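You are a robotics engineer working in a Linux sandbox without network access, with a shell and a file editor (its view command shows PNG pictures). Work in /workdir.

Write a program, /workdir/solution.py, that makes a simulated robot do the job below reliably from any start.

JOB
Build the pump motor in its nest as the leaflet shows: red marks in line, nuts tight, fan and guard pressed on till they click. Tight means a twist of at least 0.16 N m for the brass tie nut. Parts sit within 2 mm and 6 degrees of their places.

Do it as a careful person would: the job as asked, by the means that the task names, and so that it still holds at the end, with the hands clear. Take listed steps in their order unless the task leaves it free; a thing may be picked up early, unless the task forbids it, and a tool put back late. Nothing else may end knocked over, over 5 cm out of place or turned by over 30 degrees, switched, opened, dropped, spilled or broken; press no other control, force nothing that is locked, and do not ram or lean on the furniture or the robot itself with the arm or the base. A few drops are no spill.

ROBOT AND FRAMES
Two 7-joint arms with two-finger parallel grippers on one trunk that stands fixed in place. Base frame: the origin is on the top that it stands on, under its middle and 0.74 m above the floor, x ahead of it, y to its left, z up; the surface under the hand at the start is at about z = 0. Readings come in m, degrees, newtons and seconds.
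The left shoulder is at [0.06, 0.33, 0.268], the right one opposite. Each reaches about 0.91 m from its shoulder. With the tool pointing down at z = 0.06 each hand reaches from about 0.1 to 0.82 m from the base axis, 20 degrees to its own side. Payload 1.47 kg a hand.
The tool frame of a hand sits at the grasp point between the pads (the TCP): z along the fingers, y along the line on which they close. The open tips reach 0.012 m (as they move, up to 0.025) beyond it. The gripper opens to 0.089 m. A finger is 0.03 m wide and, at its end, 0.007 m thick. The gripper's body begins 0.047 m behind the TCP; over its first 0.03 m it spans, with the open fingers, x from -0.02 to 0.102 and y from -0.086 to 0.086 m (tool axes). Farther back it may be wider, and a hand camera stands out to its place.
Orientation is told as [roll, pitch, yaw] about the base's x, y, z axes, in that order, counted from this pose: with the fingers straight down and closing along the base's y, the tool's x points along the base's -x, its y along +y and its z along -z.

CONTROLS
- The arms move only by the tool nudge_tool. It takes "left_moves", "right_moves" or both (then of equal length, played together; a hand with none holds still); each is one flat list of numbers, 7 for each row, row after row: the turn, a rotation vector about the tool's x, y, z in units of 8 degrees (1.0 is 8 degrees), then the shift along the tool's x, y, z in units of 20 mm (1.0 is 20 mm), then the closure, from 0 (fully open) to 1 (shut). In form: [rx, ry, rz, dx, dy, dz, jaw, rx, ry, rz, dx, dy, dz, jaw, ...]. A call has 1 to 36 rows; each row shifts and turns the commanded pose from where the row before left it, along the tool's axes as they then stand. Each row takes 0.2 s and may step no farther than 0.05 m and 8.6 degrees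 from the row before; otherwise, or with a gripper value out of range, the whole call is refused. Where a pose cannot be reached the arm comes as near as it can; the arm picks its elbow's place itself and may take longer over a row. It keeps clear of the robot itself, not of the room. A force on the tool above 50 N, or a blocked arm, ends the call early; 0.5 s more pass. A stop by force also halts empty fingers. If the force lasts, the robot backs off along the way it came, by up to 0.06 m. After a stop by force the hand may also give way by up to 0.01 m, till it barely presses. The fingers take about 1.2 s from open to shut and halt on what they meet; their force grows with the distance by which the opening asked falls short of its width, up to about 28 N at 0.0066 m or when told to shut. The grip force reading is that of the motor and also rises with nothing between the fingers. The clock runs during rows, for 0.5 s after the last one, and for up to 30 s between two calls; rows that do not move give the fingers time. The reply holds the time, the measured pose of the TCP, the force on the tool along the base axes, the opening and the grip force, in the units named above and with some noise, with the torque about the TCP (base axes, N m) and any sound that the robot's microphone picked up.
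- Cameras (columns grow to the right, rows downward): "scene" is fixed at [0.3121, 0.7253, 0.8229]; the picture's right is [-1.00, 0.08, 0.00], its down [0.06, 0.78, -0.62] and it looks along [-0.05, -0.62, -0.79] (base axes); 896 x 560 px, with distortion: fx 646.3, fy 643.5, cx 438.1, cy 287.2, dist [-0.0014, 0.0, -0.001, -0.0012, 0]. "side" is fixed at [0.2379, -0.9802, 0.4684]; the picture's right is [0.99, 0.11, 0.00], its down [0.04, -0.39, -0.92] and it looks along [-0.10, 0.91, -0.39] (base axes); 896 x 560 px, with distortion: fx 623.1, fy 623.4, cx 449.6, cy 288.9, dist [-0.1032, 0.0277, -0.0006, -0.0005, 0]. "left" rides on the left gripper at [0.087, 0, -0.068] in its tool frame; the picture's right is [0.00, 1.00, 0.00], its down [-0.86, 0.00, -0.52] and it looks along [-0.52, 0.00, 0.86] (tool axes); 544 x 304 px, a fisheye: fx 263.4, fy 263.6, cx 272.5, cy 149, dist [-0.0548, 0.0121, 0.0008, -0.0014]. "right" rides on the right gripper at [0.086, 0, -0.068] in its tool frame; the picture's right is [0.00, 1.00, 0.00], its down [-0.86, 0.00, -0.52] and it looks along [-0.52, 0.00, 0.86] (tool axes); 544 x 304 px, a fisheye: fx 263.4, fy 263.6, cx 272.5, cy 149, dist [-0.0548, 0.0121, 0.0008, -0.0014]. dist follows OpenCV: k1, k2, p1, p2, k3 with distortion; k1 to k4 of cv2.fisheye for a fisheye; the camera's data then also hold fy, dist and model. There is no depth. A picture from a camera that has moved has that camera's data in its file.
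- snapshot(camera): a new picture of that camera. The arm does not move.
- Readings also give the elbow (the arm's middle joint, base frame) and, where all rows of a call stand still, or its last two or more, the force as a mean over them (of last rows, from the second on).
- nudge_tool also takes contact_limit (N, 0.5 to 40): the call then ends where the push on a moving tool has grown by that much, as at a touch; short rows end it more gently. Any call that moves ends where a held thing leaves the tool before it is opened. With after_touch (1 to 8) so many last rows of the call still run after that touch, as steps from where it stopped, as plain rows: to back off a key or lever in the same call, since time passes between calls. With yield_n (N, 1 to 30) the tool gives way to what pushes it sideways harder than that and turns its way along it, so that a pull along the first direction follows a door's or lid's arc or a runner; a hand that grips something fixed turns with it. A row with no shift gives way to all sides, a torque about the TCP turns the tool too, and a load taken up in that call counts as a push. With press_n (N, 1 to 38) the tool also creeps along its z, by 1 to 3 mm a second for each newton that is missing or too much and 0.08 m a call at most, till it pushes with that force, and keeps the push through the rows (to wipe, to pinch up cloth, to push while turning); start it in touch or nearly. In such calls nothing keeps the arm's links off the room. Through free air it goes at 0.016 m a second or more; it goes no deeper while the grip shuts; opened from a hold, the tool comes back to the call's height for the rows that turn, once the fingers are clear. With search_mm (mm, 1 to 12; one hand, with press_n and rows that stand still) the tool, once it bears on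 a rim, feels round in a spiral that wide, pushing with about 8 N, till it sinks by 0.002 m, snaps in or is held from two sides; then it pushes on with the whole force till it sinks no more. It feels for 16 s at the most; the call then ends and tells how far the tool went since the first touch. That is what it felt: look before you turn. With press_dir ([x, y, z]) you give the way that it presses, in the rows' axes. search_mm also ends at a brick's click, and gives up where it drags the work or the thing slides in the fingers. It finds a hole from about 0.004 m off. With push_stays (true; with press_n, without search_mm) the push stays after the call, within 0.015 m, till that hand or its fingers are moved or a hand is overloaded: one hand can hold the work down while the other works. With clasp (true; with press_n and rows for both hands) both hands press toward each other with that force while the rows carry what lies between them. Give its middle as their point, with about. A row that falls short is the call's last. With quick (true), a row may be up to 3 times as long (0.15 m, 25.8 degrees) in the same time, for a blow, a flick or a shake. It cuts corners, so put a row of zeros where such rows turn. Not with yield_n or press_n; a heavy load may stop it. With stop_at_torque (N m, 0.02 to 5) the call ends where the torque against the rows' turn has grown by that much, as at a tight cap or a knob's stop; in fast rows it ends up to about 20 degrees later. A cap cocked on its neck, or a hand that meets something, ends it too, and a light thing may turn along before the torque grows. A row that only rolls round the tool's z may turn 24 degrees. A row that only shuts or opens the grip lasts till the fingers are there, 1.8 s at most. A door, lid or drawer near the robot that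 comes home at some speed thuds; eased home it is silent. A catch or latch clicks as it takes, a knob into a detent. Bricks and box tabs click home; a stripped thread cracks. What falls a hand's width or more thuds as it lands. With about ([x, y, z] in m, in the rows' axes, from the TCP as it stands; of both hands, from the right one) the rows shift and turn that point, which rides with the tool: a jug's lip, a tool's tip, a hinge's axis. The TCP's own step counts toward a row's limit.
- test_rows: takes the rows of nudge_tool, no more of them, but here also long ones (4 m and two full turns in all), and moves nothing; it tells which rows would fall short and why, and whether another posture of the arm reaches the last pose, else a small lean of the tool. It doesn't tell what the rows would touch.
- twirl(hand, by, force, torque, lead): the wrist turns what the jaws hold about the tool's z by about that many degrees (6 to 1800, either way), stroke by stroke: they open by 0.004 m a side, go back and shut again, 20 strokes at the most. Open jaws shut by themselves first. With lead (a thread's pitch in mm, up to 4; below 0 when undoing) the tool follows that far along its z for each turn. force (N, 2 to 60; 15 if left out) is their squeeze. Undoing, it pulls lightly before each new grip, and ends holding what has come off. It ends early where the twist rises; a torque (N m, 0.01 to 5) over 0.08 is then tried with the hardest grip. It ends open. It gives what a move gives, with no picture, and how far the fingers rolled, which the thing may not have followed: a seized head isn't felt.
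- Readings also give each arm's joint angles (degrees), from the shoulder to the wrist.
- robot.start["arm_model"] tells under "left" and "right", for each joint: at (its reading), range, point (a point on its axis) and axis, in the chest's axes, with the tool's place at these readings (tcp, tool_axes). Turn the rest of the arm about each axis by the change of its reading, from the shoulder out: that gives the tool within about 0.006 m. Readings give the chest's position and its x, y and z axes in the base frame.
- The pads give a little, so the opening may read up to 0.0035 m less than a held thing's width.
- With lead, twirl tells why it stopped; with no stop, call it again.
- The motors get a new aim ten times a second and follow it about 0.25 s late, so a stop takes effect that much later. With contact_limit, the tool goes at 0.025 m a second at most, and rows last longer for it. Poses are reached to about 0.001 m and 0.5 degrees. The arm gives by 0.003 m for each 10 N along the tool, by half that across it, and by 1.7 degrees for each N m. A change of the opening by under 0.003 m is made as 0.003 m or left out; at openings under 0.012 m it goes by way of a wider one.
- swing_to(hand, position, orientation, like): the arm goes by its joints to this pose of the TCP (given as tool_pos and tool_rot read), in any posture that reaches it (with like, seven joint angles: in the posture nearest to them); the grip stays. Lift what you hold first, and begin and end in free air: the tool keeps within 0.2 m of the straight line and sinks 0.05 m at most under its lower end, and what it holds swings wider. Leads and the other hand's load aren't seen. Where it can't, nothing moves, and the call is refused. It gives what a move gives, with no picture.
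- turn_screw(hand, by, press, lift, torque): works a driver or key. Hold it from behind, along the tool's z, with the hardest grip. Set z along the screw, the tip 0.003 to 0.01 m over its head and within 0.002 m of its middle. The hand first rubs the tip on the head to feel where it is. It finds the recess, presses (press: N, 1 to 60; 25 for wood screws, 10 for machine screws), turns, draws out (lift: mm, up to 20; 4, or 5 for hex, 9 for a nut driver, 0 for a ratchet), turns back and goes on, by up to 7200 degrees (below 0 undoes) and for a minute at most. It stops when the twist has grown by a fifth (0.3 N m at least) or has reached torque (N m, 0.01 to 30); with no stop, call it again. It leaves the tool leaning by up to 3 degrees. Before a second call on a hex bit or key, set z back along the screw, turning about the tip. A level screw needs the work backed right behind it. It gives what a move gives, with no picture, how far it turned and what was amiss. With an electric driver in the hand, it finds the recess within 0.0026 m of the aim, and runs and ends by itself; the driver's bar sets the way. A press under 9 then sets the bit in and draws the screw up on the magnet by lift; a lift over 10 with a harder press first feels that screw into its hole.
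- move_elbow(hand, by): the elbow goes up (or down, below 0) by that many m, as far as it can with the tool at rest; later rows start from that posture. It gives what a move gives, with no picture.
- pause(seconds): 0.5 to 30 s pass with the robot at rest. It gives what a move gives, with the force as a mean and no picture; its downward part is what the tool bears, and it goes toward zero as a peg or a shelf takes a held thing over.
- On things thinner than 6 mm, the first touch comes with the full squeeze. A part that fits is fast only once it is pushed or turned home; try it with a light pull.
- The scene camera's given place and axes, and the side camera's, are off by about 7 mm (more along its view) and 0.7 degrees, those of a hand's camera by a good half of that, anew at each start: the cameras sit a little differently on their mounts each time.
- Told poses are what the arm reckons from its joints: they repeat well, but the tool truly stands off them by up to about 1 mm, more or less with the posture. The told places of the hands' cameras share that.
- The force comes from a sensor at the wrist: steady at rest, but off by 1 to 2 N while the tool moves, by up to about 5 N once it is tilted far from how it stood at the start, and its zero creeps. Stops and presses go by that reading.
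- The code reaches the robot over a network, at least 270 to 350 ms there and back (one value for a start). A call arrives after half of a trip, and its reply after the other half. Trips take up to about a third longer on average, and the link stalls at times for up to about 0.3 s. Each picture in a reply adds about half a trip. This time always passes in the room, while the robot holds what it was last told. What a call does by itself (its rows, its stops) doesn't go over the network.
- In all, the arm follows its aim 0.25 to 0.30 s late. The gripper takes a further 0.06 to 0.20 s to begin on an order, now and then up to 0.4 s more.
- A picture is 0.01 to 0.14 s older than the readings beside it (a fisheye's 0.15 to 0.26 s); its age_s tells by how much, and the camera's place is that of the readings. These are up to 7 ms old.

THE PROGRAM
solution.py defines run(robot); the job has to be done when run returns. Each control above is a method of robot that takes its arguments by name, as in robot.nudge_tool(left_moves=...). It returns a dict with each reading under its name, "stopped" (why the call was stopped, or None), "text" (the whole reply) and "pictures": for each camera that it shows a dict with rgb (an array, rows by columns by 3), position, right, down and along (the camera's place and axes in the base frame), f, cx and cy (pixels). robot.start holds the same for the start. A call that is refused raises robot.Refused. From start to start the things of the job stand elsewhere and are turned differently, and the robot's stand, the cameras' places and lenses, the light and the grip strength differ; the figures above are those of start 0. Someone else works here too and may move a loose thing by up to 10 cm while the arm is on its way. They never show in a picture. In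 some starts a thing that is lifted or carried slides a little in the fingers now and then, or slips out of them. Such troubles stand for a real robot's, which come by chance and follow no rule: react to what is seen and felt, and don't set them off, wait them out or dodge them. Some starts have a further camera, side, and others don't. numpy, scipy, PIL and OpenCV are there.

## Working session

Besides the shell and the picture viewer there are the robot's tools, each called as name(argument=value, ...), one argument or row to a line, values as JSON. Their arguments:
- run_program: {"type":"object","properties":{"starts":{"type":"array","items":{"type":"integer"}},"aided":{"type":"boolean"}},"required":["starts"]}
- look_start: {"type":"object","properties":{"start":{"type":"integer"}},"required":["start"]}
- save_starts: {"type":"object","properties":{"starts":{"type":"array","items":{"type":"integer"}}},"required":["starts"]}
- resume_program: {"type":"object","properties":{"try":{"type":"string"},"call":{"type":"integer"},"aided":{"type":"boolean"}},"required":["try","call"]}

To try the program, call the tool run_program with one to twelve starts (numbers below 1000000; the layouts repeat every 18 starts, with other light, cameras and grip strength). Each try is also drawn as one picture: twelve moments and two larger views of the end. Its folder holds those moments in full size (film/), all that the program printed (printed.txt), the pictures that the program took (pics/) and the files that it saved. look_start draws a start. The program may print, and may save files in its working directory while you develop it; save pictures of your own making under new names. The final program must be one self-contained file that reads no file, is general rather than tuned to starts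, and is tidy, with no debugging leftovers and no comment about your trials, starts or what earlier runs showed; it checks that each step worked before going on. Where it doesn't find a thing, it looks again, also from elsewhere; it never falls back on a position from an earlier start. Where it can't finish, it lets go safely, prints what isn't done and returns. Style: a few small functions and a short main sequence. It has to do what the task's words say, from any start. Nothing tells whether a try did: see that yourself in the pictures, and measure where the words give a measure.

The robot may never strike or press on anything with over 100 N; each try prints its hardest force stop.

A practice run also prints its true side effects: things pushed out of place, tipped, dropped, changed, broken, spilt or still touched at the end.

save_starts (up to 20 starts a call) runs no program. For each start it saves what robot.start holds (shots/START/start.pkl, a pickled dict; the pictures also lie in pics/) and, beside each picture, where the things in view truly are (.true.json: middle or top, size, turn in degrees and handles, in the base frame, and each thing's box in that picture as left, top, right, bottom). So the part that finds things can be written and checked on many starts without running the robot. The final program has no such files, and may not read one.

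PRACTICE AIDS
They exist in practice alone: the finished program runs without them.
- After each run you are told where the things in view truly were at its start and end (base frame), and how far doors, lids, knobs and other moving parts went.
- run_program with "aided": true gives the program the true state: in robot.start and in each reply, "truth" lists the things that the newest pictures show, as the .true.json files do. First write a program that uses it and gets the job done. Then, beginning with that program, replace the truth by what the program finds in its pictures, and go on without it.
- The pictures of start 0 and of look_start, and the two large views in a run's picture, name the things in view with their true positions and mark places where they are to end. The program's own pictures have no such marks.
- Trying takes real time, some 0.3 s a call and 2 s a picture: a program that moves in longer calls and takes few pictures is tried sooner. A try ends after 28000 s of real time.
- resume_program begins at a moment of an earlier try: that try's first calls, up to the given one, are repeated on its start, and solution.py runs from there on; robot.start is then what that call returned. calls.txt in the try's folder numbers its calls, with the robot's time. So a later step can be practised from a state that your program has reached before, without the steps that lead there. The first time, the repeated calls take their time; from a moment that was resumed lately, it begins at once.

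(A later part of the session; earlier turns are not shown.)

```bash
cd /workdir && cat src/p3_* src/p3z* src/p4*
```

```text
# ---------------------------------------------------------------- the parts and their places

ANY_WAY = tuple(range(0, 360, 15))
ACROSS_STUDS = (90, 270)


def tube(colour, radii, heights, at=(0, 0)):
    return *at, *radii, *heights, colour


@dataclass(eq=False)
class Kind:
    """A kind of part, in mm, in a frame at its foot: x toward the red marks, y along the studs."""
    name: str
    tubes: list             # upright tubes that fill it out: x, y, inner and outer radius, bottom, top, colour
    outline: np.ndarray     # its sharp edges as seen from above
    width: float            # between the pads
    tips: float             # the height of the fingertips on it
    band: tuple             # the heights between which the pads can hold it
    ledge: float = -99      # the top of a wider portion that the fingers have to stay above
    middle: float = 0       # x of the point between the pads
    headings: tuple = ANY_WAY
    period: int = 0         # the turn after which it looks the same; 0 if it is round
    reversible: bool = False
    hole: int = SHADOW      # the colour that shows through it
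    rest: np.ndarray = field(default_factory=frame)     # how it lies on the bench

    @property
    def height(self):
        return max(each[5] for each in self.tubes) * MM

    @property
    def radius(self):
        return max(np.hypot(x, y) + outer for x, y, _, outer, *_ in self.tubes) * MM

    def skin(self):
        """Points on the outside of its tubes, at most about 8 mm apart."""
        return MM * np.array([np.array([x, y, z]) + outer * direction(degrees)
                              for x, y, _, outer, bottom, top, _ in self.tubes
                              for z in np.linspace(bottom, top, 2 + int((top - bottom) / 12))
                              for degrees in np.arange(0, 360, 90 if outer < 6 else 30 if outer < 18 else 15)])

    def tipped(self, tilt):
        """The ways in which it may lie on the bench with its axis at a tilt."""
        turns = [turn([0, 1, 0], tilt) @ turn(UP, spin) for spin in range(0, self.period if tilt < 180 else 0, 90) or [0]]
        return [frame(-np.min(self.skin @ axes[2]) * UP, axes) for axes in turns]

    @property
    def standing(self):
        """Its usual way of lying, and ways of leaning on something."""
        return [self.rest] + self.tipped(30)

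    @property
    def any_way(self):
        return self.standing + self.tipped(90) + ([] if self.reversible else self.tipped(180))


def rims(z, *radii):
    return np.concatenate([rim(radius, z) for radius in radii])


def ring(name, radii, colours, height, tips, hole=SHADOW):
    tubes = [tube(colour, pair, (0, height)) for colour, pair in zip(colours, itertools.pairwise(radii))]
    return Kind(name, tubes, rims(height, *radii), 2 * radii[-1], tips, (0, height), reversible=True, hole=hole)


SHIELD = Kind(
    "end shield",
    [tube(METAL, (0, 31), (0, 22))] + [tube(METAL, (0, radius), (0, top), (0, side * y)) for side in (1, -1)
                                       for radius, top, y in ((11, 10, 33), (11.5, 10, 42), (3, 77, 44))],
    np.concatenate([rims(22, 31, 28.8), rim(24.9, 18), rims(16, 16, 14), rim(6.8, 6),
                    mirrored(edge((11, 34), (11, 50), 10), edge((8, 53), (3, 53), 10), signs=ALL_ROUND)]),
    width=62, tips=11, band=(4, 22), headings=ACROSS_STUDS, period=180)
BEARING = ring("black-sealed bearing", (5, 7.6, 10.4, 12.7), (METAL, BLACK, METAL), 8, tips=4.3)
STATOR = Kind(
    "stator", [tube(BLACK, (17, 28), (8, 38.2)), tube(COPPER, (19.3, 24), (0, 46.5))],
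    np.concatenate([rim(27.9, 38.2), rims(47, 19.3, 22.1)]), width=56, tips=20, band=(8, 38), reversible=True)
ROTOR = Kind(
    "rotor", [tube(METAL, (0, 15.2), (13, 39)), tube(METAL, (0, 5), (0, 105))], np.concatenate([rim(15.15, 39), rim(4.7, 105)]),
    width=10, tips=83, band=(45, 105), ledge=44)
SPACER = ring("brass spacer", (5.2, 7.85), (BRASS,), 15, tips=8)
CRANKCASE = Kind(
    "crankcase",
    [tube(METAL, (9, 31), (0, 28))] + [tube(METAL, radii, heights, (x, side * y)) for side in (1, -1) for radii, heights, x, y in (
        ((0, 10), (16, 28), 0, 32), ((3.1, 10.5), (16, 28), 0, 43.5), ((0, 2), (17, 25), -33, 17.3), ((0, 2), (17, 25), -40, 17.3),
        ((0, 3), (17, 45), -46.4, 16.5), ((0, 3), (17, 45), -46.4, 11), ((0, 3), (17, 38), -46.4, 3.5))],
    np.concatenate([rims(28, 28.7, 16, 14), rim(9, 21), mirrored(
        rim(31.1, 28, span=(0, 65)), rim(31.1, 28, span=(112, 140)), rim(3.1, 28, middle=(0, 44)),
        edge((10, 33), (10, 50), 28), edge((7, 53), (-7, 53), 28), edge((-10, 50), (-10, 33), 28),
        edge((-30, 15.5), (-42, 15.5), 25), edge((-28, 19), (-42, 19), 25), edge((-48.8, 0), (-48.8, 7), 38),
        edge((-43.6, 0), (-43.6, 7), 38), edge((-49, 18), (-49, 9), 45), edge((-43.8, 9), (-43.8, 18), 45),
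        edge((-44, 19.2), (-49, 19.2), 45))]),
    width=80, tips=17, band=(14, 28), middle=-9, headings=ACROSS_STUDS, period=360)
NUT = Kind(
    "brass tie nut", [tube(BRASS, (2.8, 10.3), (3, 14)), tube(BRASS, (2.8, 7), (0, 3))], rims(14, 10.3, 2.8),
    width=20.6, tips=4, band=(3, 14))
ECCENTRIC = Kind(
    "eccentric",
    [tube(BLACK, (0, radius), (1, 8), (x, side * y)) for side in (1, -1)
     for radius, x, y in ((9, 9, 12), (9, 14, 5), (7, 1, 10))]
    + [tube(BLACK, (4.8, 13), (1, 8), (-1, 0)), tube(METAL, (6, 10), (8, 16), (-3, 0)), tube(METAL, (4.8, 7), (0, 16))]
    + [tube(RED, (0, 2.3), (1, 8.5), (x, 0)) for x in (18.5, 22)],
    np.concatenate([rim(10, 16, middle=(-3, 0)), rim(4.8, 16),
                    mirrored(rim(24, 8, span=(0, 62)), edge((8.8, 21.4), (-6, 13), 8))]),
    width=20, tips=9.5, band=(9, 16), ledge=8, middle=-3, period=360)
RED_BEARING = ring("red-sealed bearing", (9.9, 12, 14, 15.75), (METAL, RED, METAL), 8, tips=2.5, hole=SHADE)
ROD = Kind(
    "piston rod",
    [tube(METAL, (16.7, 19.3), (0, 8))] + [tube(METAL, (0, 4.6), (1, 7), (x, 0)) for x in (-23, -30, -37, -44, -51)]
    + [tube(COPPER, (0, 2.7), (4 - half, 4 + half), (-57, y)) for y, half in ((-14, 9), (-7, 15), (0, 17), (7, 15), (14, 9))],
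    np.concatenate([rim(19.2, 8, span=(-155, 155)), rim(16.7, 8), mirrored(
        edge((-22, 4.6), (-50, 4.6), 7), edge((-54.2, 0), (-54.2, 5), 20.7), edge((-59.6, 5), (-59.6, 0), 20.7))]),
    width=39, tips=2.2, band=(0, 8), headings=(0, 180), period=360, reversible=True, hole=SHADE,
    rest=frame(3.3 * MM * UP, turn([0, 1, 0], 9.6)))
COLLAR = ring("blue collar", (5, 10.9), (BLUE,), 10, tips=2.5)
FAN = Kind(
    "fan", [tube(METAL, (4.75, 24.4), (0, 14))],
    rims(14, 24.4, 22.4, 10, 4.75), width=48.8, tips=4, band=(0, 14), reversible=True)
GUARD = Kind(
    "guard",
    [tube(BLACK, (25.2, 31.9), (51, 54.4)), tube(BLACK, (0, 11.9), (51, 66))]
    + [tube(BLACK, radii, (51, 52.8)) for radii in ((15.3, 17.3), (20.4, 22.3))]
    + [tube(BLACK, (0, 3), (0, 52), 30 * direction(degrees)[:2]) for degrees in range(45, 360, 90)],
    np.concatenate([rims(54.4, 31.9, 25.2), rim(11.9, 66),
                    mirrored(edge((10.5, 8.4), (18.5, 16.4), 53), edge((16.4, 18.5), (8.4, 10.5), 53), signs=ALL_ROUND)]),
    width=24, tips=56, band=(55, 66), ledge=54.4, period=90, hole=SHADE)


@dataclass(eq=False, frozen=True)
class Thing:
    """A part and where it is."""
    kind: Kind
    pose: np.ndarray

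    @property
    def position(self):
        return self.pose[:3, 3]

    @property
    def centre(self):
        return carry(self.pose, self.kind.height / 2 * UP)

    @property
    def flipped(self):
        return Thing(self.kind, self.pose @ frame(sum(self.kind.band) * MM * UP, turn([1, 0, 0], 180)))

    @property
    def levelled(self):
        return Thing(self.kind, upright(self.position * [1, 1, 0], yaw_of(self.pose)) @ self.kind.rest)

    @property
    def aslant(self):
        """By how many degrees it is off its usual way of lying."""
        return float(np.degrees(np.arccos(np.clip(self.pose[2, :3] @ self.kind.rest[2, :3], -1, 1))))

    @property
    def plain(self):
        """Whether it lies on the bare bench in its usual way."""
        return self.aslant < 3.5 and self.position[2] - self.kind.rest[2, 3] < 2 * MM

    def balls(self):
        return np.column_stack([carry(self.pose, self.kind.skin), np.full(len(self.kind.skin), 2 * MM)])

    def cylinders(self):
        """Upright cylinders round it: x, y, radius, bottom, top."""
        tilt, rows = np.radians(tilt_of(self.pose)), []
        for x, y, _, outer, bottom, top, _ in self.kind.tubes:
            count = 1 + int((top - bottom) * np.sin(tilt) / 8)
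            length = (top - bottom) / count
            half = length / 2 * abs(np.cos(tilt)) + outer * np.sin(tilt)
            for z in bottom + length * (np.arange(count) + 0.5):
                at = carry(self.pose, np.array([x, y, z]) * MM) / MM
                rows.append((*at[:2], np.hypot(outer, length / 2 * np.sin(tilt)), at[2] - half, at[2] + half))
        return np.array(rows) * MM


@dataclass(eq=False)
class Step:
    """A step of the leaflet. Places are in mm, in the frame of the motor on the bench."""
    kind: Kind
    place: tuple            # of the part's foot when it is home
    entry: float            # the height of its foot where it first meets the motor
    drop: float = 0         # how far short of home the fingers let it go
    headings: tuple = ANY_WAY

    @property
    def seat(self):
        return upright(np.array(self.place) * MM)


STEPS = [
    Step(SHIELD, (0, 0, 10), 18, headings=ACROSS_STUDS),
    Step(BEARING, (0, 0, 21), 26, drop=1, headings=ACROSS_STUDS),
    Step(STATOR, (0, 0, 18), 32, headings=ACROSS_STUDS),
    Step(ROTOR, (0, 0, 17), 54),
    Step(SPACER, (0, 0, 56), 122, drop=2),
    Step(CRANKCASE, (0, 0, 51), 72),
    Step(NUT, (0, 44, 79), 87, drop=7),
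    Step(NUT, (0, -44, 79), 87, drop=7),
    Step(BEARING, (0, 0, 72), 122, drop=3),
    Step(ECCENTRIC, (0, 0, 80), 122),
    Step(RED_BEARING, (-3, 0, 88), 96),
    Step(ROD, (-3, 0, 88), 97),
    Step(COLLAR, (0, 0, 96), 122),
    Step(FAN, (0, 0, 106), 122),
    Step(GUARD, (0, 0, 74), 82),
]

# ---------------------------------------------------------------- recognising parts

def aspect(kind, pose, eye):
    """How a part looks to a hand camera at a place: points in its own frame, and the tone to be expected at each."""
    centre, size = kind.height / 2 * UP, np.hypot(kind.radius, kind.height / 2) + 5 * MM
    eye, step = carry(inv(pose), eye), np.clip(size / 32, 0.5 * MM, 1.2 * MM)
    distance = norm(eye - centre)
    axes = Rotation.align_vectors(eye - centre, UP)[0].as_matrix()
    rays = centre + grid([0, 0, 0], size, step) @ axes.T - eye
    rays /= norm(rays, axis=-1, keepdims=True)
    depth, colours, sure = np.full(rays.shape[:2], np.inf), np.full(rays.shape[:2], BENCH), np.ones(rays.shape[:2], bool)
    for *sizes, colour in kind.tubes:
        reached, normals = meet_tube(eye, rays, *np.array(sizes) * MM)
        mirrors_bench = (rays - 2 * normals * np.sum(rays * normals, -1, keepdims=True)) @ pose[2, :3] < 0.1
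        nearer = reached < depth
        depth[nearer], colours[nearer] = reached[nearer], colour
        sure[nearer] = ~(mirrors_bench[nearer] & (colour in (METAL, BRASS)))
    missed = np.isinf(depth)
    colours[missed & ndimage.binary_fill_holes(~missed)] = kind.hole
    away, nearest = ndimage.distance_transform_edt(missed, return_indices=True)
    tones = tone(cv2.GaussianBlur(PALETTE[colours], (0, 0), distance / 260 / step))
    chosen = np.random.default_rng(0).permutation(np.flatnonzero(sure & ((away * step < 5 * MM) | (colours != BENCH))))[:400]
    points = eye + rays * depth[tuple(nearest)][..., None]
    return points.reshape(-1, 3)[chosen], tones.reshape(-1, 3)[chosen], (colours >= SHADE).ravel()[chosen]


def meet_tube(eye, rays, x, y, inner, outer, bottom, top):
    """How far rays go till they meet an upright tube (infinite if they miss it), and its normals there."""
    start, flat = eye[:2] - (x, y), rays[..., :2]
    a, b = np.sum(flat ** 2, -1) + 1e-12, flat @ start

    def crossings(radius):
        with np.errstate(invalid="ignore"):
            root = np.sqrt(b ** 2 - a * (start @ start - radius ** 2))
        return (-b - root) / a, (-b + root) / a

    (enter, leave), (bore, wall) = crossings(outer), crossings(inner)
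    near, far = np.sort((np.array([bottom, top])[:, None, None] - eye[2]) / (rays[..., 2] + 1e-12), 0)
    reached = np.maximum(enter, near)
    reached = np.where((reached > bore) & (reached < wall), wall, reached)
    radial = start + flat * reached[..., None]
    normals = np.where((reached == near)[..., None], UP, np.dstack([radial / (norm(radial, axis=-1, keepdims=True) + 1e-12), 0 * a]))
    return np.where(reached <= np.minimum(leave, far), reached, np.inf), normals


def likeness(view, poses, points, tones, ground):
    """How well a view agrees with a part's aspect at each of many poses: 1 if fully, 0 if only by chance."""
    pixels = view.pixels(carry(poses, points))
    seen, plain, clear = (sample(image, pixels) for image in (view.usable, view.tones, view.cleared))

    def discord(roll):
        misses = np.where(np.roll(ground, roll)[:, None], clear, plain) - np.roll(tones, roll, 0)
        return np.sum(seen * (1 - np.exp(-np.einsum("pnc,pnc->pn", misses, misses))), 1) + 1e-6

    return (1 - 2 * discord(0) / (discord(1) + discord(2))) * np.minimum(1, 1.3 * seen.mean(1))


def refine(views, thing, spreads, rounds=4, count=60):
    """The likeness and the place of a part near a given one. Spreads (mm, degrees) are along the base's axes."""
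    aspects = [aspect(thing.kind, thing.pose, view.eye) for view in views]
    dice, middle, spreads = np.random.default_rng(0), np.zeros(6), np.array(spreads, float)
    pivot, idle = frame(thing.centre), thing.pose[:3, 2] * (thing.kind.period == 0)
    for _ in range(rounds):
        values = middle + np.vstack([np.zeros(6), dice.normal(0, spreads, (count, 6))])
        values[:, 3:] -= np.outer(values[:, 3:] @ idle, idle)
        poses = pivot @ motions(values) @ inv(pivot) @ thing.pose
        scores = np.mean([likeness(view, poses, *each) for view, each in zip(views, aspects)], 0)
        best = values[np.argsort(-scores)[:count // 8]]
        middle, spreads = best.mean(0), 0.3 * spreads + 0.8 * best.std(0)
    return scores.max(), Thing(thing.kind, poses[scores.argmax()])


def correlate(shown, points, tones, half):
    """How well tones at level points (in cells) go with a map of tones, at each shift."""
    shown, pattern = shown - tones.mean(0), np.zeros((2 * half + 1, 2 * half + 1, 4), np.float32)
    tones = tones - tones.mean(0)
    np.add.at(pattern, tuple(np.round(points + half).astype(int).T[:2]), np.c_[tones, np.ones(len(tones))])
    spread = cv2.matchTemplate(np.sum(shown ** 2, -1), pattern[..., 3], cv2.TM_CCORR) + np.sum(tones ** 2)
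    return 2 * cv2.matchTemplate(shown, pattern[..., :3], cv2.TM_CCORR) / spread


def candidates(view, kind, rest, middle, reach):
    """The likeliest places, within reach of a spot, of a part that rests in a given way."""
    points, tones, _ = aspect(kind, rest, 2 * view.eye[2] * UP)
    points, step = carry(rest, points), view.eye[2] / 170
    half = int(norm(points[:, :2], axis=1).max() / step) + 2
    spots = grid([*middle[:2], np.median(points[:, 2])], reach + half * step, step)
    pixels, spots = view.pixels(spots), spots[half:-half, half:-half]
    turns, found = range(0, 360 if 15 < tilt_of(rest) < 165 else kind.period, 12) or [0], []
    for image, expected in ((view.tones, tones), (view.cleared, cleared(tones))):
        shown = sample(image * view.usable[..., None], pixels)
        scores = [correlate(shown, points @ turn(UP, -degrees) / step, expected, half) for degrees in turns]
        best, scores = np.argmax(scores, 0), np.max(scores, 0) * (norm((spots - middle)[..., :2], axis=-1) < reach)
        for _ in range(2):
            peak = np.unravel_index(scores.argmax(), scores.shape)
            found.append((scores[peak], Thing(kind, upright(spots[peak] * [1, 1, 0], turns[best[peak]]) @ rest)))
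            scores[norm(spots - spots[peak], axis=-1) < 0.018] = 0
    return [each for each in found if each[0] > 0.3]


def best_views(views, thing, count):
    """The views that show a part best."""
    def worth(view):
        seen = sample(view.usable, view.pixels(thing.balls[:, :3])).mean()
        return (seen > 0.5) * seen ** 2 * (view.eye[2] / norm(view.eye - thing.position)) ** 4 / view.eye[2]

    return [view for view in sorted(views, key=worth, reverse=True)[:count] if worth(view) > 0]


def recognise(views, kind, rests, searches):
    """Places of a kind of part with their likeness, best first. A search is a view, a spot and a reach."""
    found = []
    for rest in rests:
        proposed = [each for view, *where in searches for each in candidates(view, kind, rest, *where)]
        tried = []
        for _, thing in sorted(proposed, key=lambda each: -each[0]):
            showing = best_views(views, thing, 3)
            new = all(np.sum(np.abs(thing.pose - each.pose)[:2] * [0.02, 0, 0.02, 1]) > 0.012 for each in tried)
            if showing and new and len(tried) < min(2 + len(searches), 8):
                tried.append(thing)
                found.append(refine(showing, thing, (2, 2, 0, 0, 0, 6), 3, 40))
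    return sorted(found, key=lambda each: -each[0])

# ---------------------------------------------------------------- hand and arm

WIDEST = 0.089
CAMERA = np.array([0.087, 0.0, -0.068])
TOLD_ZERO = np.diag([-1.0, 1.0, -1.0])


def tip_reach(gap):
    """How far the fingertips stand beyond the TCP at an opening; they swing on 57 mm links."""
    return 0.0253 - 0.057 + np.sqrt(0.057 ** 2 - (gap / 2 - 0.0085) ** 2)


def finger_boxes(gap):
    """The corners of boxes round the pads and the links behind them, in the tool frame."""
    tip, half = tip_reach(gap), gap / 2
    boxes = [((-15.5, 15.5), (0, 7.5), (-40, 0.5)), ((-10, 10), (0, 14), (-45, -9)), ((-10, 10), (0, 45), (-70, -42))]
    return [np.array([(x * MM, side * (half + y * MM), tip + z * MM) for x, y, z in itertools.product(*box)])
            for side in (1, -1) for box in boxes]


@functools.cache
def hand_balls(gap):
    """Balls (x, y, z, radius) that fill out the hand, in the tool frame."""
    finger = [(x, 3.5, z, 4) for x in (-11.5, -4, 4, 11.5) for z in (-4, -14, -28)]
    finger += [(0, 7, -16, 7), (0, 7, -30, 9), (0, 18, -48, 12), (0, 36, -66, 13)]
    body = [(0, y, -70, 26) for y in (-27, 0, 27)] + [(0, y, -120, 37) for y in (-18, 18)]
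    body += [(0, 0, -170, 42), (0, 0, -230, 48), (58, 0, -102, 12), (89, 0, -81, 20), (-48, 0, -91, 17), (-48, 0, -110, 17)]
    finger = np.array(finger) * MM + [0, gap / 2, tip_reach(gap), 0]
    return np.concatenate([finger, finger * [1, -1, 1, 1], np.array(body) * MM])


def hand_shape(gap, load=None):
    return np.concatenate([hand_balls(round(gap, 3)), load.balls]) if load else hand_balls(round(gap, 3))


def moved_balls(pose, balls):
    return np.column_stack([carry(pose, balls[:, :3]), balls[:, 3]])


class Arm:
    """One arm: its readings, its kinematics and its plain moves."""

    def __init__(self, cell, name):
        self.cell, self.name = cell, name
        start = cell.robot.start
        model = start["arm_model"][name]
        chest = frame(start["chest position"], np.array(start["chest axes"]).T)
        self.at, self.limits = np.array(model["at"]), np.array(model["range"])
        self.points, self.axes = carry(chest, model["point"]), np.array(model["axis"]) @ chest[:3, :3].T
        self.tool = chest @ frame(model["tcp"], np.array(model["tool_axes"]).T)
        self.shoulder = self.points[0]
        self.side = np.sign(self.shoulder[1])
        self.asked_gap = WIDEST
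        self.mount = inv(self.pose) @ told_place(start["pictures"][name])
        self.held, self.way = None, []      # the part in the tool's frame; the points that lead back up to free air
        self.parked = self.gripping = False

    def read(self, what):
        return self.cell.reading[f"{self.name}_{what}"]

    @property
    def pose(self):
        turned = Rotation.from_euler("xyz", self.read("tool_rot"), degrees=True)
        return frame(self.read("tool_pos"), turned.as_matrix() @ TOLD_ZERO)

    @property
    def joints(self):
        return np.array(self.read("joint angles"))

    @property
    def gap(self):
        return self.read("finger_gap")

    @property
    def load(self):
        """The held part where it is now."""
        return Thing(self.held.kind, self.pose @ self.held.pose)

    @property
    def shape(self):
        return hand_shape(self.asked_gap, self.held)

    def off(self, pose):
        return norm(self.pose[:3, 3] - pose[:3, 3])

    def chain(self, joints):
        """The tool's pose, and each joint's point and axis, at these joint angles."""
        moved, points, axes = np.eye(4), [], []
        for point, axis, change in zip(self.points, self.axes, joints - self.at):
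            points.append(carry(moved, point))
            axes.append(moved[:3, :3] @ axis)
            turned = turn(axis, change)
            moved = moved @ frame(point - turned @ point, turned)
        return moved @ self.tool, np.array(points), np.array(axes)

    def solve(self, pose, joints):
        """Joint angles for a pose, from a first guess whose third joint stays; or None."""
        free = [0, 1, 3, 4, 5, 6]
        for _ in range(20):
            tool, points, axes = self.chain(joints)
            miss = np.r_[pose[:3, 3] - tool[:3, 3], 0.3 * cv2.Rodrigues(pose[:3, :3] @ tool[:3, :3].T)[0][:, 0]]
            if norm(miss) < 0.3 * MM:
                return wrap(joints - self.limits.mean(1)) + self.limits.mean(1)
            slopes = np.c_[np.cross(axes, tool[:3, 3] - points), 0.3 * axes][free]
            step = np.degrees(np.linalg.solve(slopes @ slopes.T + 1e-5 * np.eye(6), slopes @ miss))
            joints[free] += step * min(1.0, 25 / np.abs(step).max())
        return None

    def posture(self, pose):
        """Joint angles for a pose, well within their ranges and with the elbow high; or None."""
        if norm(carry(pose, [0, 0, -0.247]) - self.shoulder) > 0.71:
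            return None
        toward, sense = bearing(pose[:3, 3] - self.shoulder), np.sign(self.axes[0, 2])
        roll = sense * wrap(toward - yaw_of(pose))
        for swivel in (0, 25, -25):
            joints = self.solve(pose, np.array([sense * toward - swivel, 0, swivel, 120, 0, 60, roll]))
            if joints is not None:
                spare = np.minimum(joints - self.limits[:, 0], self.limits[:, 1] - joints)
                if np.all(spare > [5, 5, 5, 0.5, 75, 5, 10]) and joints[1] > -68 and joints[3] > 42:
                    return joints
        return None

    def balls(self, joints, shape=None):
        """Balls that fill out the hand with its load, and balls for the links."""
        tool, points, _ = self.chain(joints)
        shoulder, elbow, wrist = points[1], points[3], points[5]
        links = [(*(a + t * (b - a)), 0.065) for a, b in ((shoulder, elbow), (elbow, wrist)) for t in (0.33, 0.66, 1)]
        return moved_balls(tool, self.shape if shape is None else shape), np.array(links)

    def cylinders(self, joints):
        """Cylinders for the room that this arm claims from the other."""
        x, y, z, radius = np.concatenate(self.balls(joints)).T
        return np.column_stack([x, y, radius + 0.04, z - radius - 0.04, z + radius + 0.04])[radius > 0.005]

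    def swing(self, pose, joints):
        told = Rotation.from_matrix(pose[:3, :3] @ TOLD_ZERO).as_euler("xyz", degrees=True)
        self.parked = False
        return self.cell.call("swing_to", hand=self.name, position=pose[:3, 3].tolist(),
                              orientation=told.tolist(), like=joints.tolist())

    def rows(self, start, pose, step):
        """Rows for a straight move."""
        shift = pose[:3, 3] - start[:3, 3]
        spin = np.degrees(cv2.Rodrigues(start[:3, :3].T @ pose[:3, :3])[0][:, 0])
        count = int(np.clip(np.ceil(norm(shift) / step), max(1, np.ceil(norm(spin) / 8)), 30))
        rows, axes = [], start[:3, :3]
        for _ in range(count):
            rows += [*(spin / count / 8), *(axes.T @ shift / count / 0.02), self.closure]
            axes = axes @ turn(spin / count, 1)
        return [float(value) for value in rows]

    @property
    def closure(self):
        return 1.0 if self.gripping else float(np.clip(1 - self.asked_gap / WIDEST, 0, 1))

    def still(self, count):
        return [0.0, 0.0, 0.0, 0.0, 0.0, 0.0, self.closure] * count

    def nudge(self, rows, **options):
        return self.cell.call("nudge_tool", **{f"{self.name}_moves": rows}, **options)

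    def move(self, pose, step=0.04, rest=0, **options):
        return self.nudge(self.rows(self.pose, pose, step) + self.still(rest), **options)

    def rise(self, height, step=0.04, **options):
        return self.move(shifted(self.pose, height * UP), step, **options)

    def can_follow(self, poses):
        rows = [value for start, end in itertools.pairwise([self.pose, *poses]) for value in self.rows(start, end, 0.03)]
        return "fall short" not in self.cell.robot.test_rows(**{f"{self.name}_moves": rows})["text"]

    def descend(self, poses):
        """Follows poses down from free air, and keeps the way back."""
        for pose in poses:
            self.way.insert(0, self.pose[:3, 3])
            stopped = self.off(pose) > 2 * MM and self.move(pose, 5 * MM, contact_limit=10)["stopped"]
            if stopped or self.off(pose) > 5 * MM:
                raise Mishap(f"the {self.name} hand was held up on its way down")

    def withdraw(self, but=0):
        """Goes back up to free air the way it came, but for its last so many legs."""
        while len(self.way) > but:
            pose = frame(self.way[0], self.pose[:3, :3])
            for _ in range(2):
                if self.off(pose) < 2 * MM or not self.move(pose, 0.015)["stopped"]:
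                    break
            self.way.pop(0)

    def open_to(self, gap):
        self.asked_gap, self.gripping, self.held = min(gap, WIDEST), False, None
        return self.nudge(self.still(1))

    def grip(self):
        self.gripping = True
        self.nudge(self.still(2))
        self.asked_gap = self.gap

    def check_hold(self):
        """Notices when the held part has slipped out."""
        if self.held and self.gap < self.asked_gap - 4 * MM:
            load, held, self.held = self.load, self.held, None
            self.nudge(self.still(6))
            self.asked_gap = self.gap
            if self.gap < 3 * MM or self.way:
                self.cell.lost.append(load)
                self.open_to(load.kind.width * MM + 0.006)
                raise Mishap(f"the {load.kind.name} slipped out of the fingers")
            self.held = held

    def look(self):
        """A picture from the hand's camera, once the arm has come to rest."""
        self.nudge(self.still(1))
        picture = self.cell.robot.snapshot(camera=self.name)["pictures"][self.name]
        return View(picture, self)
```

```bash
cd /workdir && cat src/p5* src/p6*
```

```text
# ---------------------------------------------------------------- the work cell

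# Obstacles are upright cylinders: x, y, radius, bottom, top.
MAST = np.array([(0, 0, 0.049, 0, 0.085)]
                + [(x, 0, 0.031, 0.083, 0.112) for x in np.linspace(-0.085, 0.05, 6)]
                + [(0.01 - 0.18 * z, 0, 0.025, z - 0.03, z + 0.03) for z in np.arange(0.14, 0.8, 0.06)])
ARM_FOOT = np.array([(0, 0, 0.065, 0, 0.015), (0, 0, 0.05, 0, 0.2), (0, 0, 0.07, 0.2, 0.33), (-0.06, 0, 0.025, 0, 0.07)])
LEAFLET = np.array([0.193, 0.42, 0.265])
WALL_BEHIND_NEST = 0.46
LEAST_ROOM = 0.012
JOINT_SWEEP = np.radians([0.5, 0.5, 0.3, 0.4, 0.25, 0.3, 0.1])
CHART_STEP = 5 * MM
CHART = grid([0.25, 0, 0], 0.85, CHART_STEP)


def distance_to(balls, cylinders):
    """The room that is left between each ball and its nearest cylinder."""
    aside = np.hypot(balls[:, :1] - cylinders[:, 0], balls[:, 1:2] - cylinders[:, 1]) - cylinders[:, 2]
    above = np.maximum(balls[:, 2:3] - cylinders[:, 4], cylinders[:, 3] - balls[:, 2:3])
    room = np.where((aside > 0) & (above > 0), np.hypot(aside, above), np.maximum(aside, above))
    return room.min(1) - balls[:, 3]


def filling(cylinders):
    """Balls that fill out cylinders."""
    return np.array([(x, y, z, radius) for x, y, radius, bottom, top in cylinders
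                     for z in np.linspace(bottom, top, 2 + int((top - bottom) / radius))])


class Cell:
    """The robot and what it knows of the bench."""

    def __init__(self, robot):
        self.robot, self.reading = robot, robot.start
        self.arms = [Arm(self, name) for name in ("left", "right")]
        self.nest = self.leaflet = self.motor = None
        self.things = []        # the loose parts whose places are known
        self.lost = []          # where parts were last that have to be looked for
        self.built = []         # the parts that are home
        self.spoilt = []        # arms and tool poses with which a grasp failed
        self.covered = np.ones(CHART.shape[:2], np.float32)     # 0 where the bench was seen bare

    def call(self, control, **arguments):
        self.reading = getattr(self.robot, control)(**arguments)
        for arm in self.arms:
            arm.check_hold()
        return self.reading

    def other(self, arm):
        return self.arms[arm is self.arms[0]]

    @property
    def ceiling(self):
        """The height that clears every loose part, wherever it stands."""
        return max(step.kind.height for step in STEPS[min(len(self.built), len(STEPS) - 1):]) + 6 * MM

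    def obstacles(self, things=(), arm=None, berth=0.04):
        """Cylinders for the robot's stand and some things. An arm keeps off its own foot, and gives the other a berth."""
        feet = [ARM_FOOT + [*each.shoulder[:2], (0.015 if each is arm else berth) * bool(arm), 0, 0] for each in self.arms]
        return np.concatenate([MAST] + feet + [thing.cylinders for thing in things])

    def others(self, thing=None):
        return [each for each in self.things + self.built if each is not thing]

    def screen(self, view, sought=None):
        """Leaves the robot, the leaflet and the known parts out of a view, and charts the bench that it shows."""
        deep, wide, high = LEAFLET
        face = [(deep * (up - 1) / 2, aside * wide, up * high)
                for up in np.linspace(0.06, 0.94, 12) for aside in np.linspace(-0.465, 0.465, 16)]
        view.hide(np.column_stack([carry(self.leaflet, face), np.full(len(face), 0.02)]))
        view.hide(filling(self.obstacles(self.others(sought) + [arm.load for arm in self.arms if arm.held])))
        for arm in self.arms:
            view.hide(arm.balls(arm.joints)[1][:6 - 2 * (arm is view.arm)])
        near = norm(CHART[..., :2] - view.eye[:2], axis=-1) < 0.65 * view.eye[2]
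        bare, seen = view.bare(CHART[near])
        self.covered[near] = np.where(seen, ~bare, self.covered[near])
        return view

    def crowding(self, balls):
        """The share of the low ones among these balls that come down on something else than bare bench."""
        low = balls[balls[:, 2] - balls[:, 3] < 0.03]
        around = low[:, None, :2] + (low[:, None, 3:] + 2 * MM) * [(1, 0), (-1, 0), (0, 1), (0, -1)]
        return float(np.mean(sample(self.covered, (around - CHART[0, 0, :2])[..., ::-1] / CHART_STEP))) if len(low) else 0.0

    def room_at_wall(self, balls):
        """The room that is left to the wall and to the leaflet before it."""
        x, y, z = carry(inv(self.leaflet), balls[:, :3]).T
        deep, wide, high = LEAFLET
        slope = (z * deep - (x + deep / 2) * high) / np.hypot(deep, high)
        leaflet = np.max([slope, np.abs(y) - wide / 2, z - high, np.abs(x) - deep / 2], 0) - 0.012
        wall = WALL_BEHIND_NEST - carry(inv(self.nest), balls[:, :3])[:, 0]
        return float(np.min(np.minimum(wall, leaflet) - balls[:, 3]))

    def room(self, arm, joints, obstacles, floor, shape=None):
        """The least room that an arm has in a posture."""
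        hand, links = arm.balls(joints, shape)
        outer = np.concatenate([hand, links[3:]])
        return min(distance_to(outer, obstacles).min(), self.room_at_wall(np.concatenate([hand, links])),
                   np.min(outer[:, 2] - outer[:, 3]) - floor)

    def posture(self, arm, pose, obstacles, floor, margin, shape=None):
        """A posture for a pose with so much room all round, or None."""
        if distance_to(moved_balls(pose, arm.shape if shape is None else shape), obstacles).min() < margin:
            return None
        joints = arm.posture(pose)
        return joints if joints is not None and self.room(arm, joints, obstacles, floor, shape) >= margin else None

    def reaches(self, arm, pose, shape):
        """Whether an arm can creep to a pose, however near its own foot that is."""
        shunned = np.concatenate([MAST, ARM_FOOT + [*self.other(arm).shoulder[:2], 0, 0, 0]])
        return self.posture(arm, pose, shunned, -5 * MM, 4 * MM, shape) is not None

    def aloft(self, arm, pose, shape=None):
        """A posture for a pose in free air, or None."""
        return self.posture(arm, pose, self.obstacles(self.built, arm), self.ceiling, LEAST_ROOM, shape)

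    def gateway(self, arm, pose, shape):
        """A pose that an arm can swing to, level with a given one and near it, and its posture; or None."""
        post = min(self.obstacles(), key=lambda cylinder: apart(cylinder, pose[:3, 3]) - cylinder[2])
        for aside, askew in [(0, 0), *itertools.product((0.04, 0.08, 0.12), (0, 40, -40))]:
            gate = shifted(pose, aside * direction(bearing(pose[:2, 3] - post[:2]) + askew))
            joints = self.aloft(arm, gate, shape)
            if joints is not None:
                return gate, joints
        return None

    def route(self, arm, pose, joints):
        """Postures that lead an arm to a pose by free ways: straight, over the top, or round about."""
        other, floor = self.other(arm), self.ceiling
        obstacles = np.concatenate([self.obstacles(self.built, arm), other.cylinders(other.joints)])
        ends = [(end, self.room(arm, end, obstacles, floor) - 0.004) for end in (arm.joints, joints)]

        def free(stops, margin):
            for a, b in itertools.pairwise(stops):
                for between in np.linspace(a, b, 3 + int(np.abs(b - a) @ JOINT_SWEEP / 0.025))[1:]:
                    needed = min(margin, *(room + 0.04 * np.abs(between - end) @ JOINT_SWEEP for end, room in ends))
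                    if self.room(arm, between, obstacles, floor) < needed:
                        return False
            return True

        for height in (0, 0.17, 0.22, 0.27, 0.33):
            stops = [arm.posture(shifted(end, (height - end[2, 3]) * UP))
                     for end in (arm.pose, pose) if end[2, 3] < height - 0.02]
            stops = [arm.joints] + [stop for stop in stops if stop is not None] + [joints]
            if free(stops, 0.02):
                return stops
        trees, dice = ([[arm.joints]], [[joints]]), np.random.default_rng(0)
        for attempt in range(300):
            toward = (arm.joints[0] + dice.uniform() * (joints[0] - arm.joints[0])) * np.sign(arm.axes[0, 2])
            toward += dice.normal(0, 10 + attempt / 10)
            place = arm.shoulder * [1, 1, 0] + dice.uniform(0.14, 0.45) * direction(toward) + dice.uniform(0.17, 0.5) * UP
            stop = arm.posture(tool_pose(place, toward + dice.uniform(-160, 160)))
            margin = 0.02 if attempt < 60 else LEAST_ROOM
            if stop is None or self.room(arm, stop, obstacles, floor) < margin:
                continue
            joined = []
            for tree in trees:
                nearest = sorted(tree, key=lambda way: np.abs(way[-1] - stop).sum() + 40 * len(way))[:2]
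                way = next((way for way in nearest if free([way[-1], stop], margin)), None)
                if way is not None:
                    tree.append(way + [stop])
                    joined.append(way)
            if len(joined) == 2:
                return joined[0] + [stop] + joined[1][::-1]
        return None

    def travel(self, arm, pose, joints):
        """Swings an arm to a pose. Tells whether it got there."""
        stops = self.route(arm, pose, joints)
        if stops is None:
            return False
        try:
            for a, b in itertools.pairwise(stops):
                for stop in np.linspace(a, b, 2 + int(abs(b[0] - a[0]) / 80))[1:]:
                    if arm.swing(pose if np.allclose(stop, joints) else arm.chain(stop)[0], stop)["stopped"]:
                        return False
        except self.robot.Refused:
            return False
        return arm.off(pose) < 5 * MM

    def parkings(self, arm):
        """Poses and postures out of the way, as far to the arm's own side as the wall allows."""
        inward = bearing(self.nest[:3, 3] - arm.shoulder)
        for toward, radius in itertools.product((95, 70, 45, 20, 0, -20, -40), (0.42, 0.3)):
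            sweep = [arm.shoulder + radius * direction(on) for on in np.linspace(inward, arm.side * toward, 8)]
            if self.room_at_wall(np.array([(x, y, 0.4, 0.09) for x, y, _ in sweep])) < 0:
                continue
            for twist in (0, 90, -90):
                pose = tool_pose(sweep[-1] * [1, 1, 0] + 0.38 * UP, arm.side * toward + twist)
                joints = self.posture(arm, pose, self.obstacles((), arm), self.ceiling, 0.03)
                if joints is not None:
                    yield pose, joints
                    break

    def goto(self, arm, pose, joints):
        """Parks the other arm and swings this one to a pose. Tells whether it got there."""
        other = self.other(arm)

        def apart_at(posture):
            return distance_to(np.concatenate(arm.balls(joints)), other.cylinders(posture)).min() > 0.02

        if not (other.parked and apart_at(other.joints)):
            spots = itertools.islice((spot for spot in self.parkings(other) if apart_at(spot[1])), 3)
            other.parked = any(self.travel(other, *spot) for spot in spots)
        return apart_at(other.joints) and self.travel(arm, pose, joints)

    def look_at(self, target, higher=0.0, places=None, arms=None, headings=range(0, 360, 30)):
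        """A screened view of a point from as straight above as can be, or None.

        Places for the camera are: how far aside, toward where, and how much higher still."""
        if places is None:
            places = [(0, 0, 0), (0, 0, 0.04), (0, 0, 0.1), *itertools.product((0.05, 0.1, 0.16), range(0, 360, 45), (0, 0.06))]
        options, failures = [], 0
        for arm, heading, (aside, toward, still_higher) in itertools.product(arms or self.arms, headings, places):
            eye = np.r_[target[:2], self.ceiling + 0.135 + higher + still_higher] + aside * direction(toward)
            pitch = 20 + 50 * higher + np.degrees(np.arctan2((target - eye) @ direction(heading), eye[2] - target[2]))
            roll = abs(wrap(heading - bearing(target - arm.shoulder)))
            cost = 10 * aside + 8 * still_higher + 0.3 * arm.parked + roll / 500 + abs(apart(target, arm.shoulder) - 0.38) / 2
            options.append((cost, arm, eye, tool_pose([0, 0, 0], heading, pitch)))
        for _, arm, eye, pose in sorted(options, key=lambda option: option[0]):
            pose, sight = shifted(pose, eye - carry(pose, CAMERA)), np.linspace(eye, target, 24)
            sight = np.column_stack([sight, np.full(len(sight), 0.012)])[sight[:, 2] > target[2] + 0.04]
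            joints = self.aloft(arm, pose) if distance_to(sight, self.obstacles(self.built)).min() > 0 else None
            if joints is None:
                continue
            if self.goto(arm, pose, joints):
                return self.screen(arm.look())
            failures += 1
            if failures == 8:
                break
        return None

# ---------------------------------------------------------------- finding and measuring parts

SURVEY = [(x * (-1) ** row - 0.03, y, 0) for row, y in enumerate(np.linspace(0.5, -0.5, 6)) for x in (0.13, -0.13)]
SEARCH = [(x, y, 0) for x in (-0.28, -0.06, 0.16) for y in np.linspace(-0.66, 0.66, 7)]


def fit_part(views, thing, aside, up, rock):
    """The worth and the place of a part's outline, within so many mm aside and up, and degrees of tilt."""
    worth, pose = fit_pose(views, thing.kind.outline, thing.pose, (aside, aside, up, rock, rock, 3 if thing.kind.period else 0.01))
    return worth, Thing(thing.kind, pose)


def judge(views, thing, free=False):
    """How sure it is that a part is about there (1 is sure enough), and its exact place. If free, it may rise and tilt."""
    alike, thing = refine(views, thing, (2.5, 2.5, 2 * free, 7 * free, 7 * free, 6), 6 if free else 4)
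    if thing.aslant > 60:
        return alike / 0.5, thing
    spreads, spins = (2, 3, 5) if free else (2, 0.2, 0.05), lattice(yaw=range(0, thing.kind.period or 1, 3))
    pose = scan_outline(views, thing.kind.outline, fit_part(views, thing, *spreads)[1].pose @ spins)
    worth, thing = fit_part(views, Thing(thing.kind, pose), *spreads)
    return np.sqrt(max(alike, 0) * worth) / 0.48, thing


def measure(views, thing):
    """As judge; the part keeps its height and tilt unless the views clearly show others."""
    free = judge(views, thing, free=True)
    kept = judge(views, free[1].levelled if free[1].plain else thing)
    return free if not free[1].plain and free[0] > kept[0] + 0.15 else kept


def surest(findings):
    return max(findings, key=lambda finding: finding[0], default=(0, None))


def inspect(cell, kind, spot, rests):
    """Looks for a part round a spot; from two more sides where it doesn't plainly stand there. Returns as judge."""
    views = [cell.look_at(spot * [1, 1, 0])]
    if views[0] is None:
        return 0, None
    search = [(views[0], spot, 0.13)]
    best = surest(judge(views, thing) for _, thing in recognise(views, kind, [kind.rest], search)[:3])
    if best[0] >= 1:
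        return best
    found = recognise(views, kind, rests, search)
    if not found or found[0][0] < 0.3:
        return best
    spot, heading = found[0][1].centre, yaw_of(views[0].tool)
    for toward in (heading + 60, heading - 60):
        places = [(aside, toward + more, 0) for aside in (0.1, 0.15) for more in (0, 45, -45)]
        views += filter(None, [cell.look_at(spot, places=places, arms=[views[0].arm])])
    return surest([best] + [measure(views, thing) for thing in [thing for _, thing in found if apart(thing.centre, spot) < 0.025][:4]])


def hints(views, kind, rests, count):
    """So many spots, well apart, at which the views hint at a part."""
    spots = []
    for alike, thing in recognise(views, kind, rests, [(view, view.eye, 0.55 * view.eye[2]) for view in views]):
        spots += [thing.centre] * bool(alike > 0.2 and all(apart(thing.centre, spot) > 0.04 for spot in spots))
    return spots[:count]


def leads(cell, kind, last, survey):
    """Spots at which to look for a part, and how it may lie: where it was last, where a survey hints at it, then all over."""
    if last:
        yield last.centre, kind.any_way
    for rests in ([kind.rest], kind.standing):
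        yield from ((spot, kind.standing) for spot in hints(survey, kind, rests, 3))
    for area in sorted(carry(cell.nest, SEARCH), key=lambda area: apart(area, last.centre if last else cell.nest[:3, 3])):
        views = list(filter(None, [cell.look_at(area, 0.1)]))
        yield from ((spot, kind.any_way) for spot in hints(views, kind, kind.any_way, 2))


def locate(cell, kind, survey=()):
    """Finds a part that is not yet known. The longer nothing better turns up, the less sure a find has to be."""
    last = next((thing for thing in cell.lost if thing.kind is kind), None)
    best, visited = (0, None), []
    for spot, rests in leads(cell, kind, last, survey):
        if all(apart(spot, each) > 0.04 or len(rests) > tried for each, tried in visited):
            best = surest([best, inspect(cell, kind, spot, rests)])
            visited.append((spot, len(rests)))
        if best[0] >= np.clip(1.12 - 0.04 * len(visited), 0.75, 1):
            break
    if best[0] < 0.7:
        raise Trouble(f"the {kind.name} can't be found")
    cell.lost = [thing for thing in cell.lost if thing is not last]
    cell.things.append(best[1])
    return best[1]


def whereabouts(cell, kind):
    """The part of a kind that was handled last; it is looked for if it is lost."""
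    if any(thing.kind is kind for thing in cell.lost):
        return locate(cell, kind)
    return [thing for thing in cell.things if thing.kind is kind][-1]


def confirm(cell, thing, finding):
    """Updates a part's place from a finding, or counts the part as lost."""
    cell.things.remove(thing)
    if finding[0] < 0.6:
        cell.lost.append(thing)
        raise Mishap(f"the {thing.kind.name} is not where it was")
    cell.things.append(finding[1])
    return finding[1]


def in_sight(view, outline, pose, cylinders):
    """The part of an outline that no cylinder hides."""
    points = carry(pose, outline[:, :3])
    rays = points + np.linspace(0.01, 0.8, 40)[:, None, None] * (view.eye - points)
    room = distance_to(np.c_[rays.reshape(-1, 3), np.zeros(rays.size // 3)], cylinders)
    return outline[room.reshape(len(rays), -1).min(0) > 0.5 * MM]


def motor_outline(cell, view, hiding):
    """The edges of the motor as far as it is built, or else of the nest, that a view shows past some cylinders."""
    layers = [(thing.kind.outline, step.seat) for thing, step in zip(cell.built, STEPS)] or [(NEST, inv(cell.motor) @ cell.nest)]
    shown = []
    for index, (outline, seat) in enumerate(layers):
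        covers = np.concatenate([hiding] + [thing.cylinders for thing in cell.built[index + 1:]])
        outline = in_sight(view, outline, cell.motor @ seat, covers)
        shown.append(np.column_stack([carry(seat, outline[:, :3]), outline[:, 3:] @ seat[:2, :2].T]))
    return np.concatenate(shown)


def sight_motor(cell, view, held=None):
    """The worth and the motor's pose as a view shows it past a held part."""
    outline = motor_outline(cell, view, Thing(held.kind, view.tool @ held.pose).cylinders if held else MAST)
    steps = np.arange(-3, 3.1, 0.75)
    pose = scan_outline([view], outline, cell.motor @ lattice(x=steps, y=steps, yaw=(0, -2, 2)))
    return fit_pose([view], outline, pose, (1.5, 1.5, 0.01, 0.01, 0.01, 1.5), (2, 1.5, 1, 1))


def sight_load(views, load):
    """The held part as views of it show it; it may have slid in the fingers."""
    views = [copy.copy(view) for view in views]
    for view in views:
        view.pose = views[-1].pose
    tool, kept = views[-1].tool, fit_part(views, load, 1, 0.2, 0.1)
    pads = tool @ frame([0, 0, 0.02])
    slides = pads @ lattice(x=np.arange(-8, 8.1), z=np.arange(-3, 10.1), pitch=range(-15, 16, 5)) @ inv(pads)
    slid = fit_part(views, Thing(load.kind, scan_outline(views, load.kind.outline, slides @ load.pose)), 1, 1, 2)
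    return slid[1] if slid[0] > kept[0] + 0.15 else kept[1]


def seated(cell, view, step):
    """Whether a view shows a part at its seat rather than anywhere above it."""
    seat = sight_motor(cell, view)[1] @ step.seat
    pose = scan_outline([view], step.kind.outline, seat @ lattice(x=(0, -0.6, 0.6), y=(0, -0.6, 0.6), z=range(-1, 12)))
    worth, thing = fit_part([view], Thing(step.kind, pose), 0.5, 1, 0.05)
    return worth > 0.15 and thing.position[2] - seat[2, 3] < 3 * MM


def find_nest(cell):
    """Finds the nest and, behind it, the leaflet; where they don't show, the hands look round from higher up."""
    views = [View(picture) for picture in cell.robot.start["pictures"].values()]
    for heading in (0, 50, -50, None):
        score, nest = spot_nest(views)
        if score > 0.05:
            turned = [nest @ upright([0, 0, 0], degrees) for degrees in (0, 90, -90) if abs(yaw_of(nest) + degrees) < 75]
            score, cell.leaflet, cell.nest = surest((*fit_leaflet(views, each), each) for each in turned)
            if score > 0.25 * len(views):
                return
        if heading is None:
            raise Trouble("the nest and the leaflet can't be found")
        for arm in cell.arms:
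            arm.move(tool_pose([0.3, 0.2 * arm.side, 0.4], yaw_of(arm.pose) + heading, 10))
        views = [arm.look() for arm in cell.arms] + [View(cell.robot.snapshot(camera="scene")["pictures"]["scene"])]


def calibrate_cameras(cell):
    """Learns from views of the nest how each hand's camera truly sits, and where the nest is. Returns some of the views."""
    for arm in cell.arms:
        middle, views = cell.nest[:3, 3], []
        for twist, higher, aside in ((-135, 0, 0), (-45, 0, 0), (0, 0.09, 0), (0, 0, 0.11), (45, 0, 0), (135, 0, 0)):
            heading = bearing(middle - arm.shoulder) + twist
            places = [(aside + more, heading + toward, up) for more in (0, 0.06) for toward in (0, 90, 180, 270) for up in (0, 0.05)]
            views += filter(None, [cell.look_at(middle, higher, places, [arm], [heading + more for more in (0, -20, 20)])])
        if len(views) < 2:
            raise Trouble(f"the {arm.name} hand can't look at the nest")
        arm.mount, cell.nest, worth = calibrate(views, cell.nest)
        if worth < 0.2:
            raise Trouble(f"the {arm.name} camera doesn't show the nest clearly")
    cell.motor = cell.nest @ upright([0, 0, 0], -90)
    for view in views:
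        view.pose = view.tool @ view.arm.mount
    return views[:2] + views[4:5]
```

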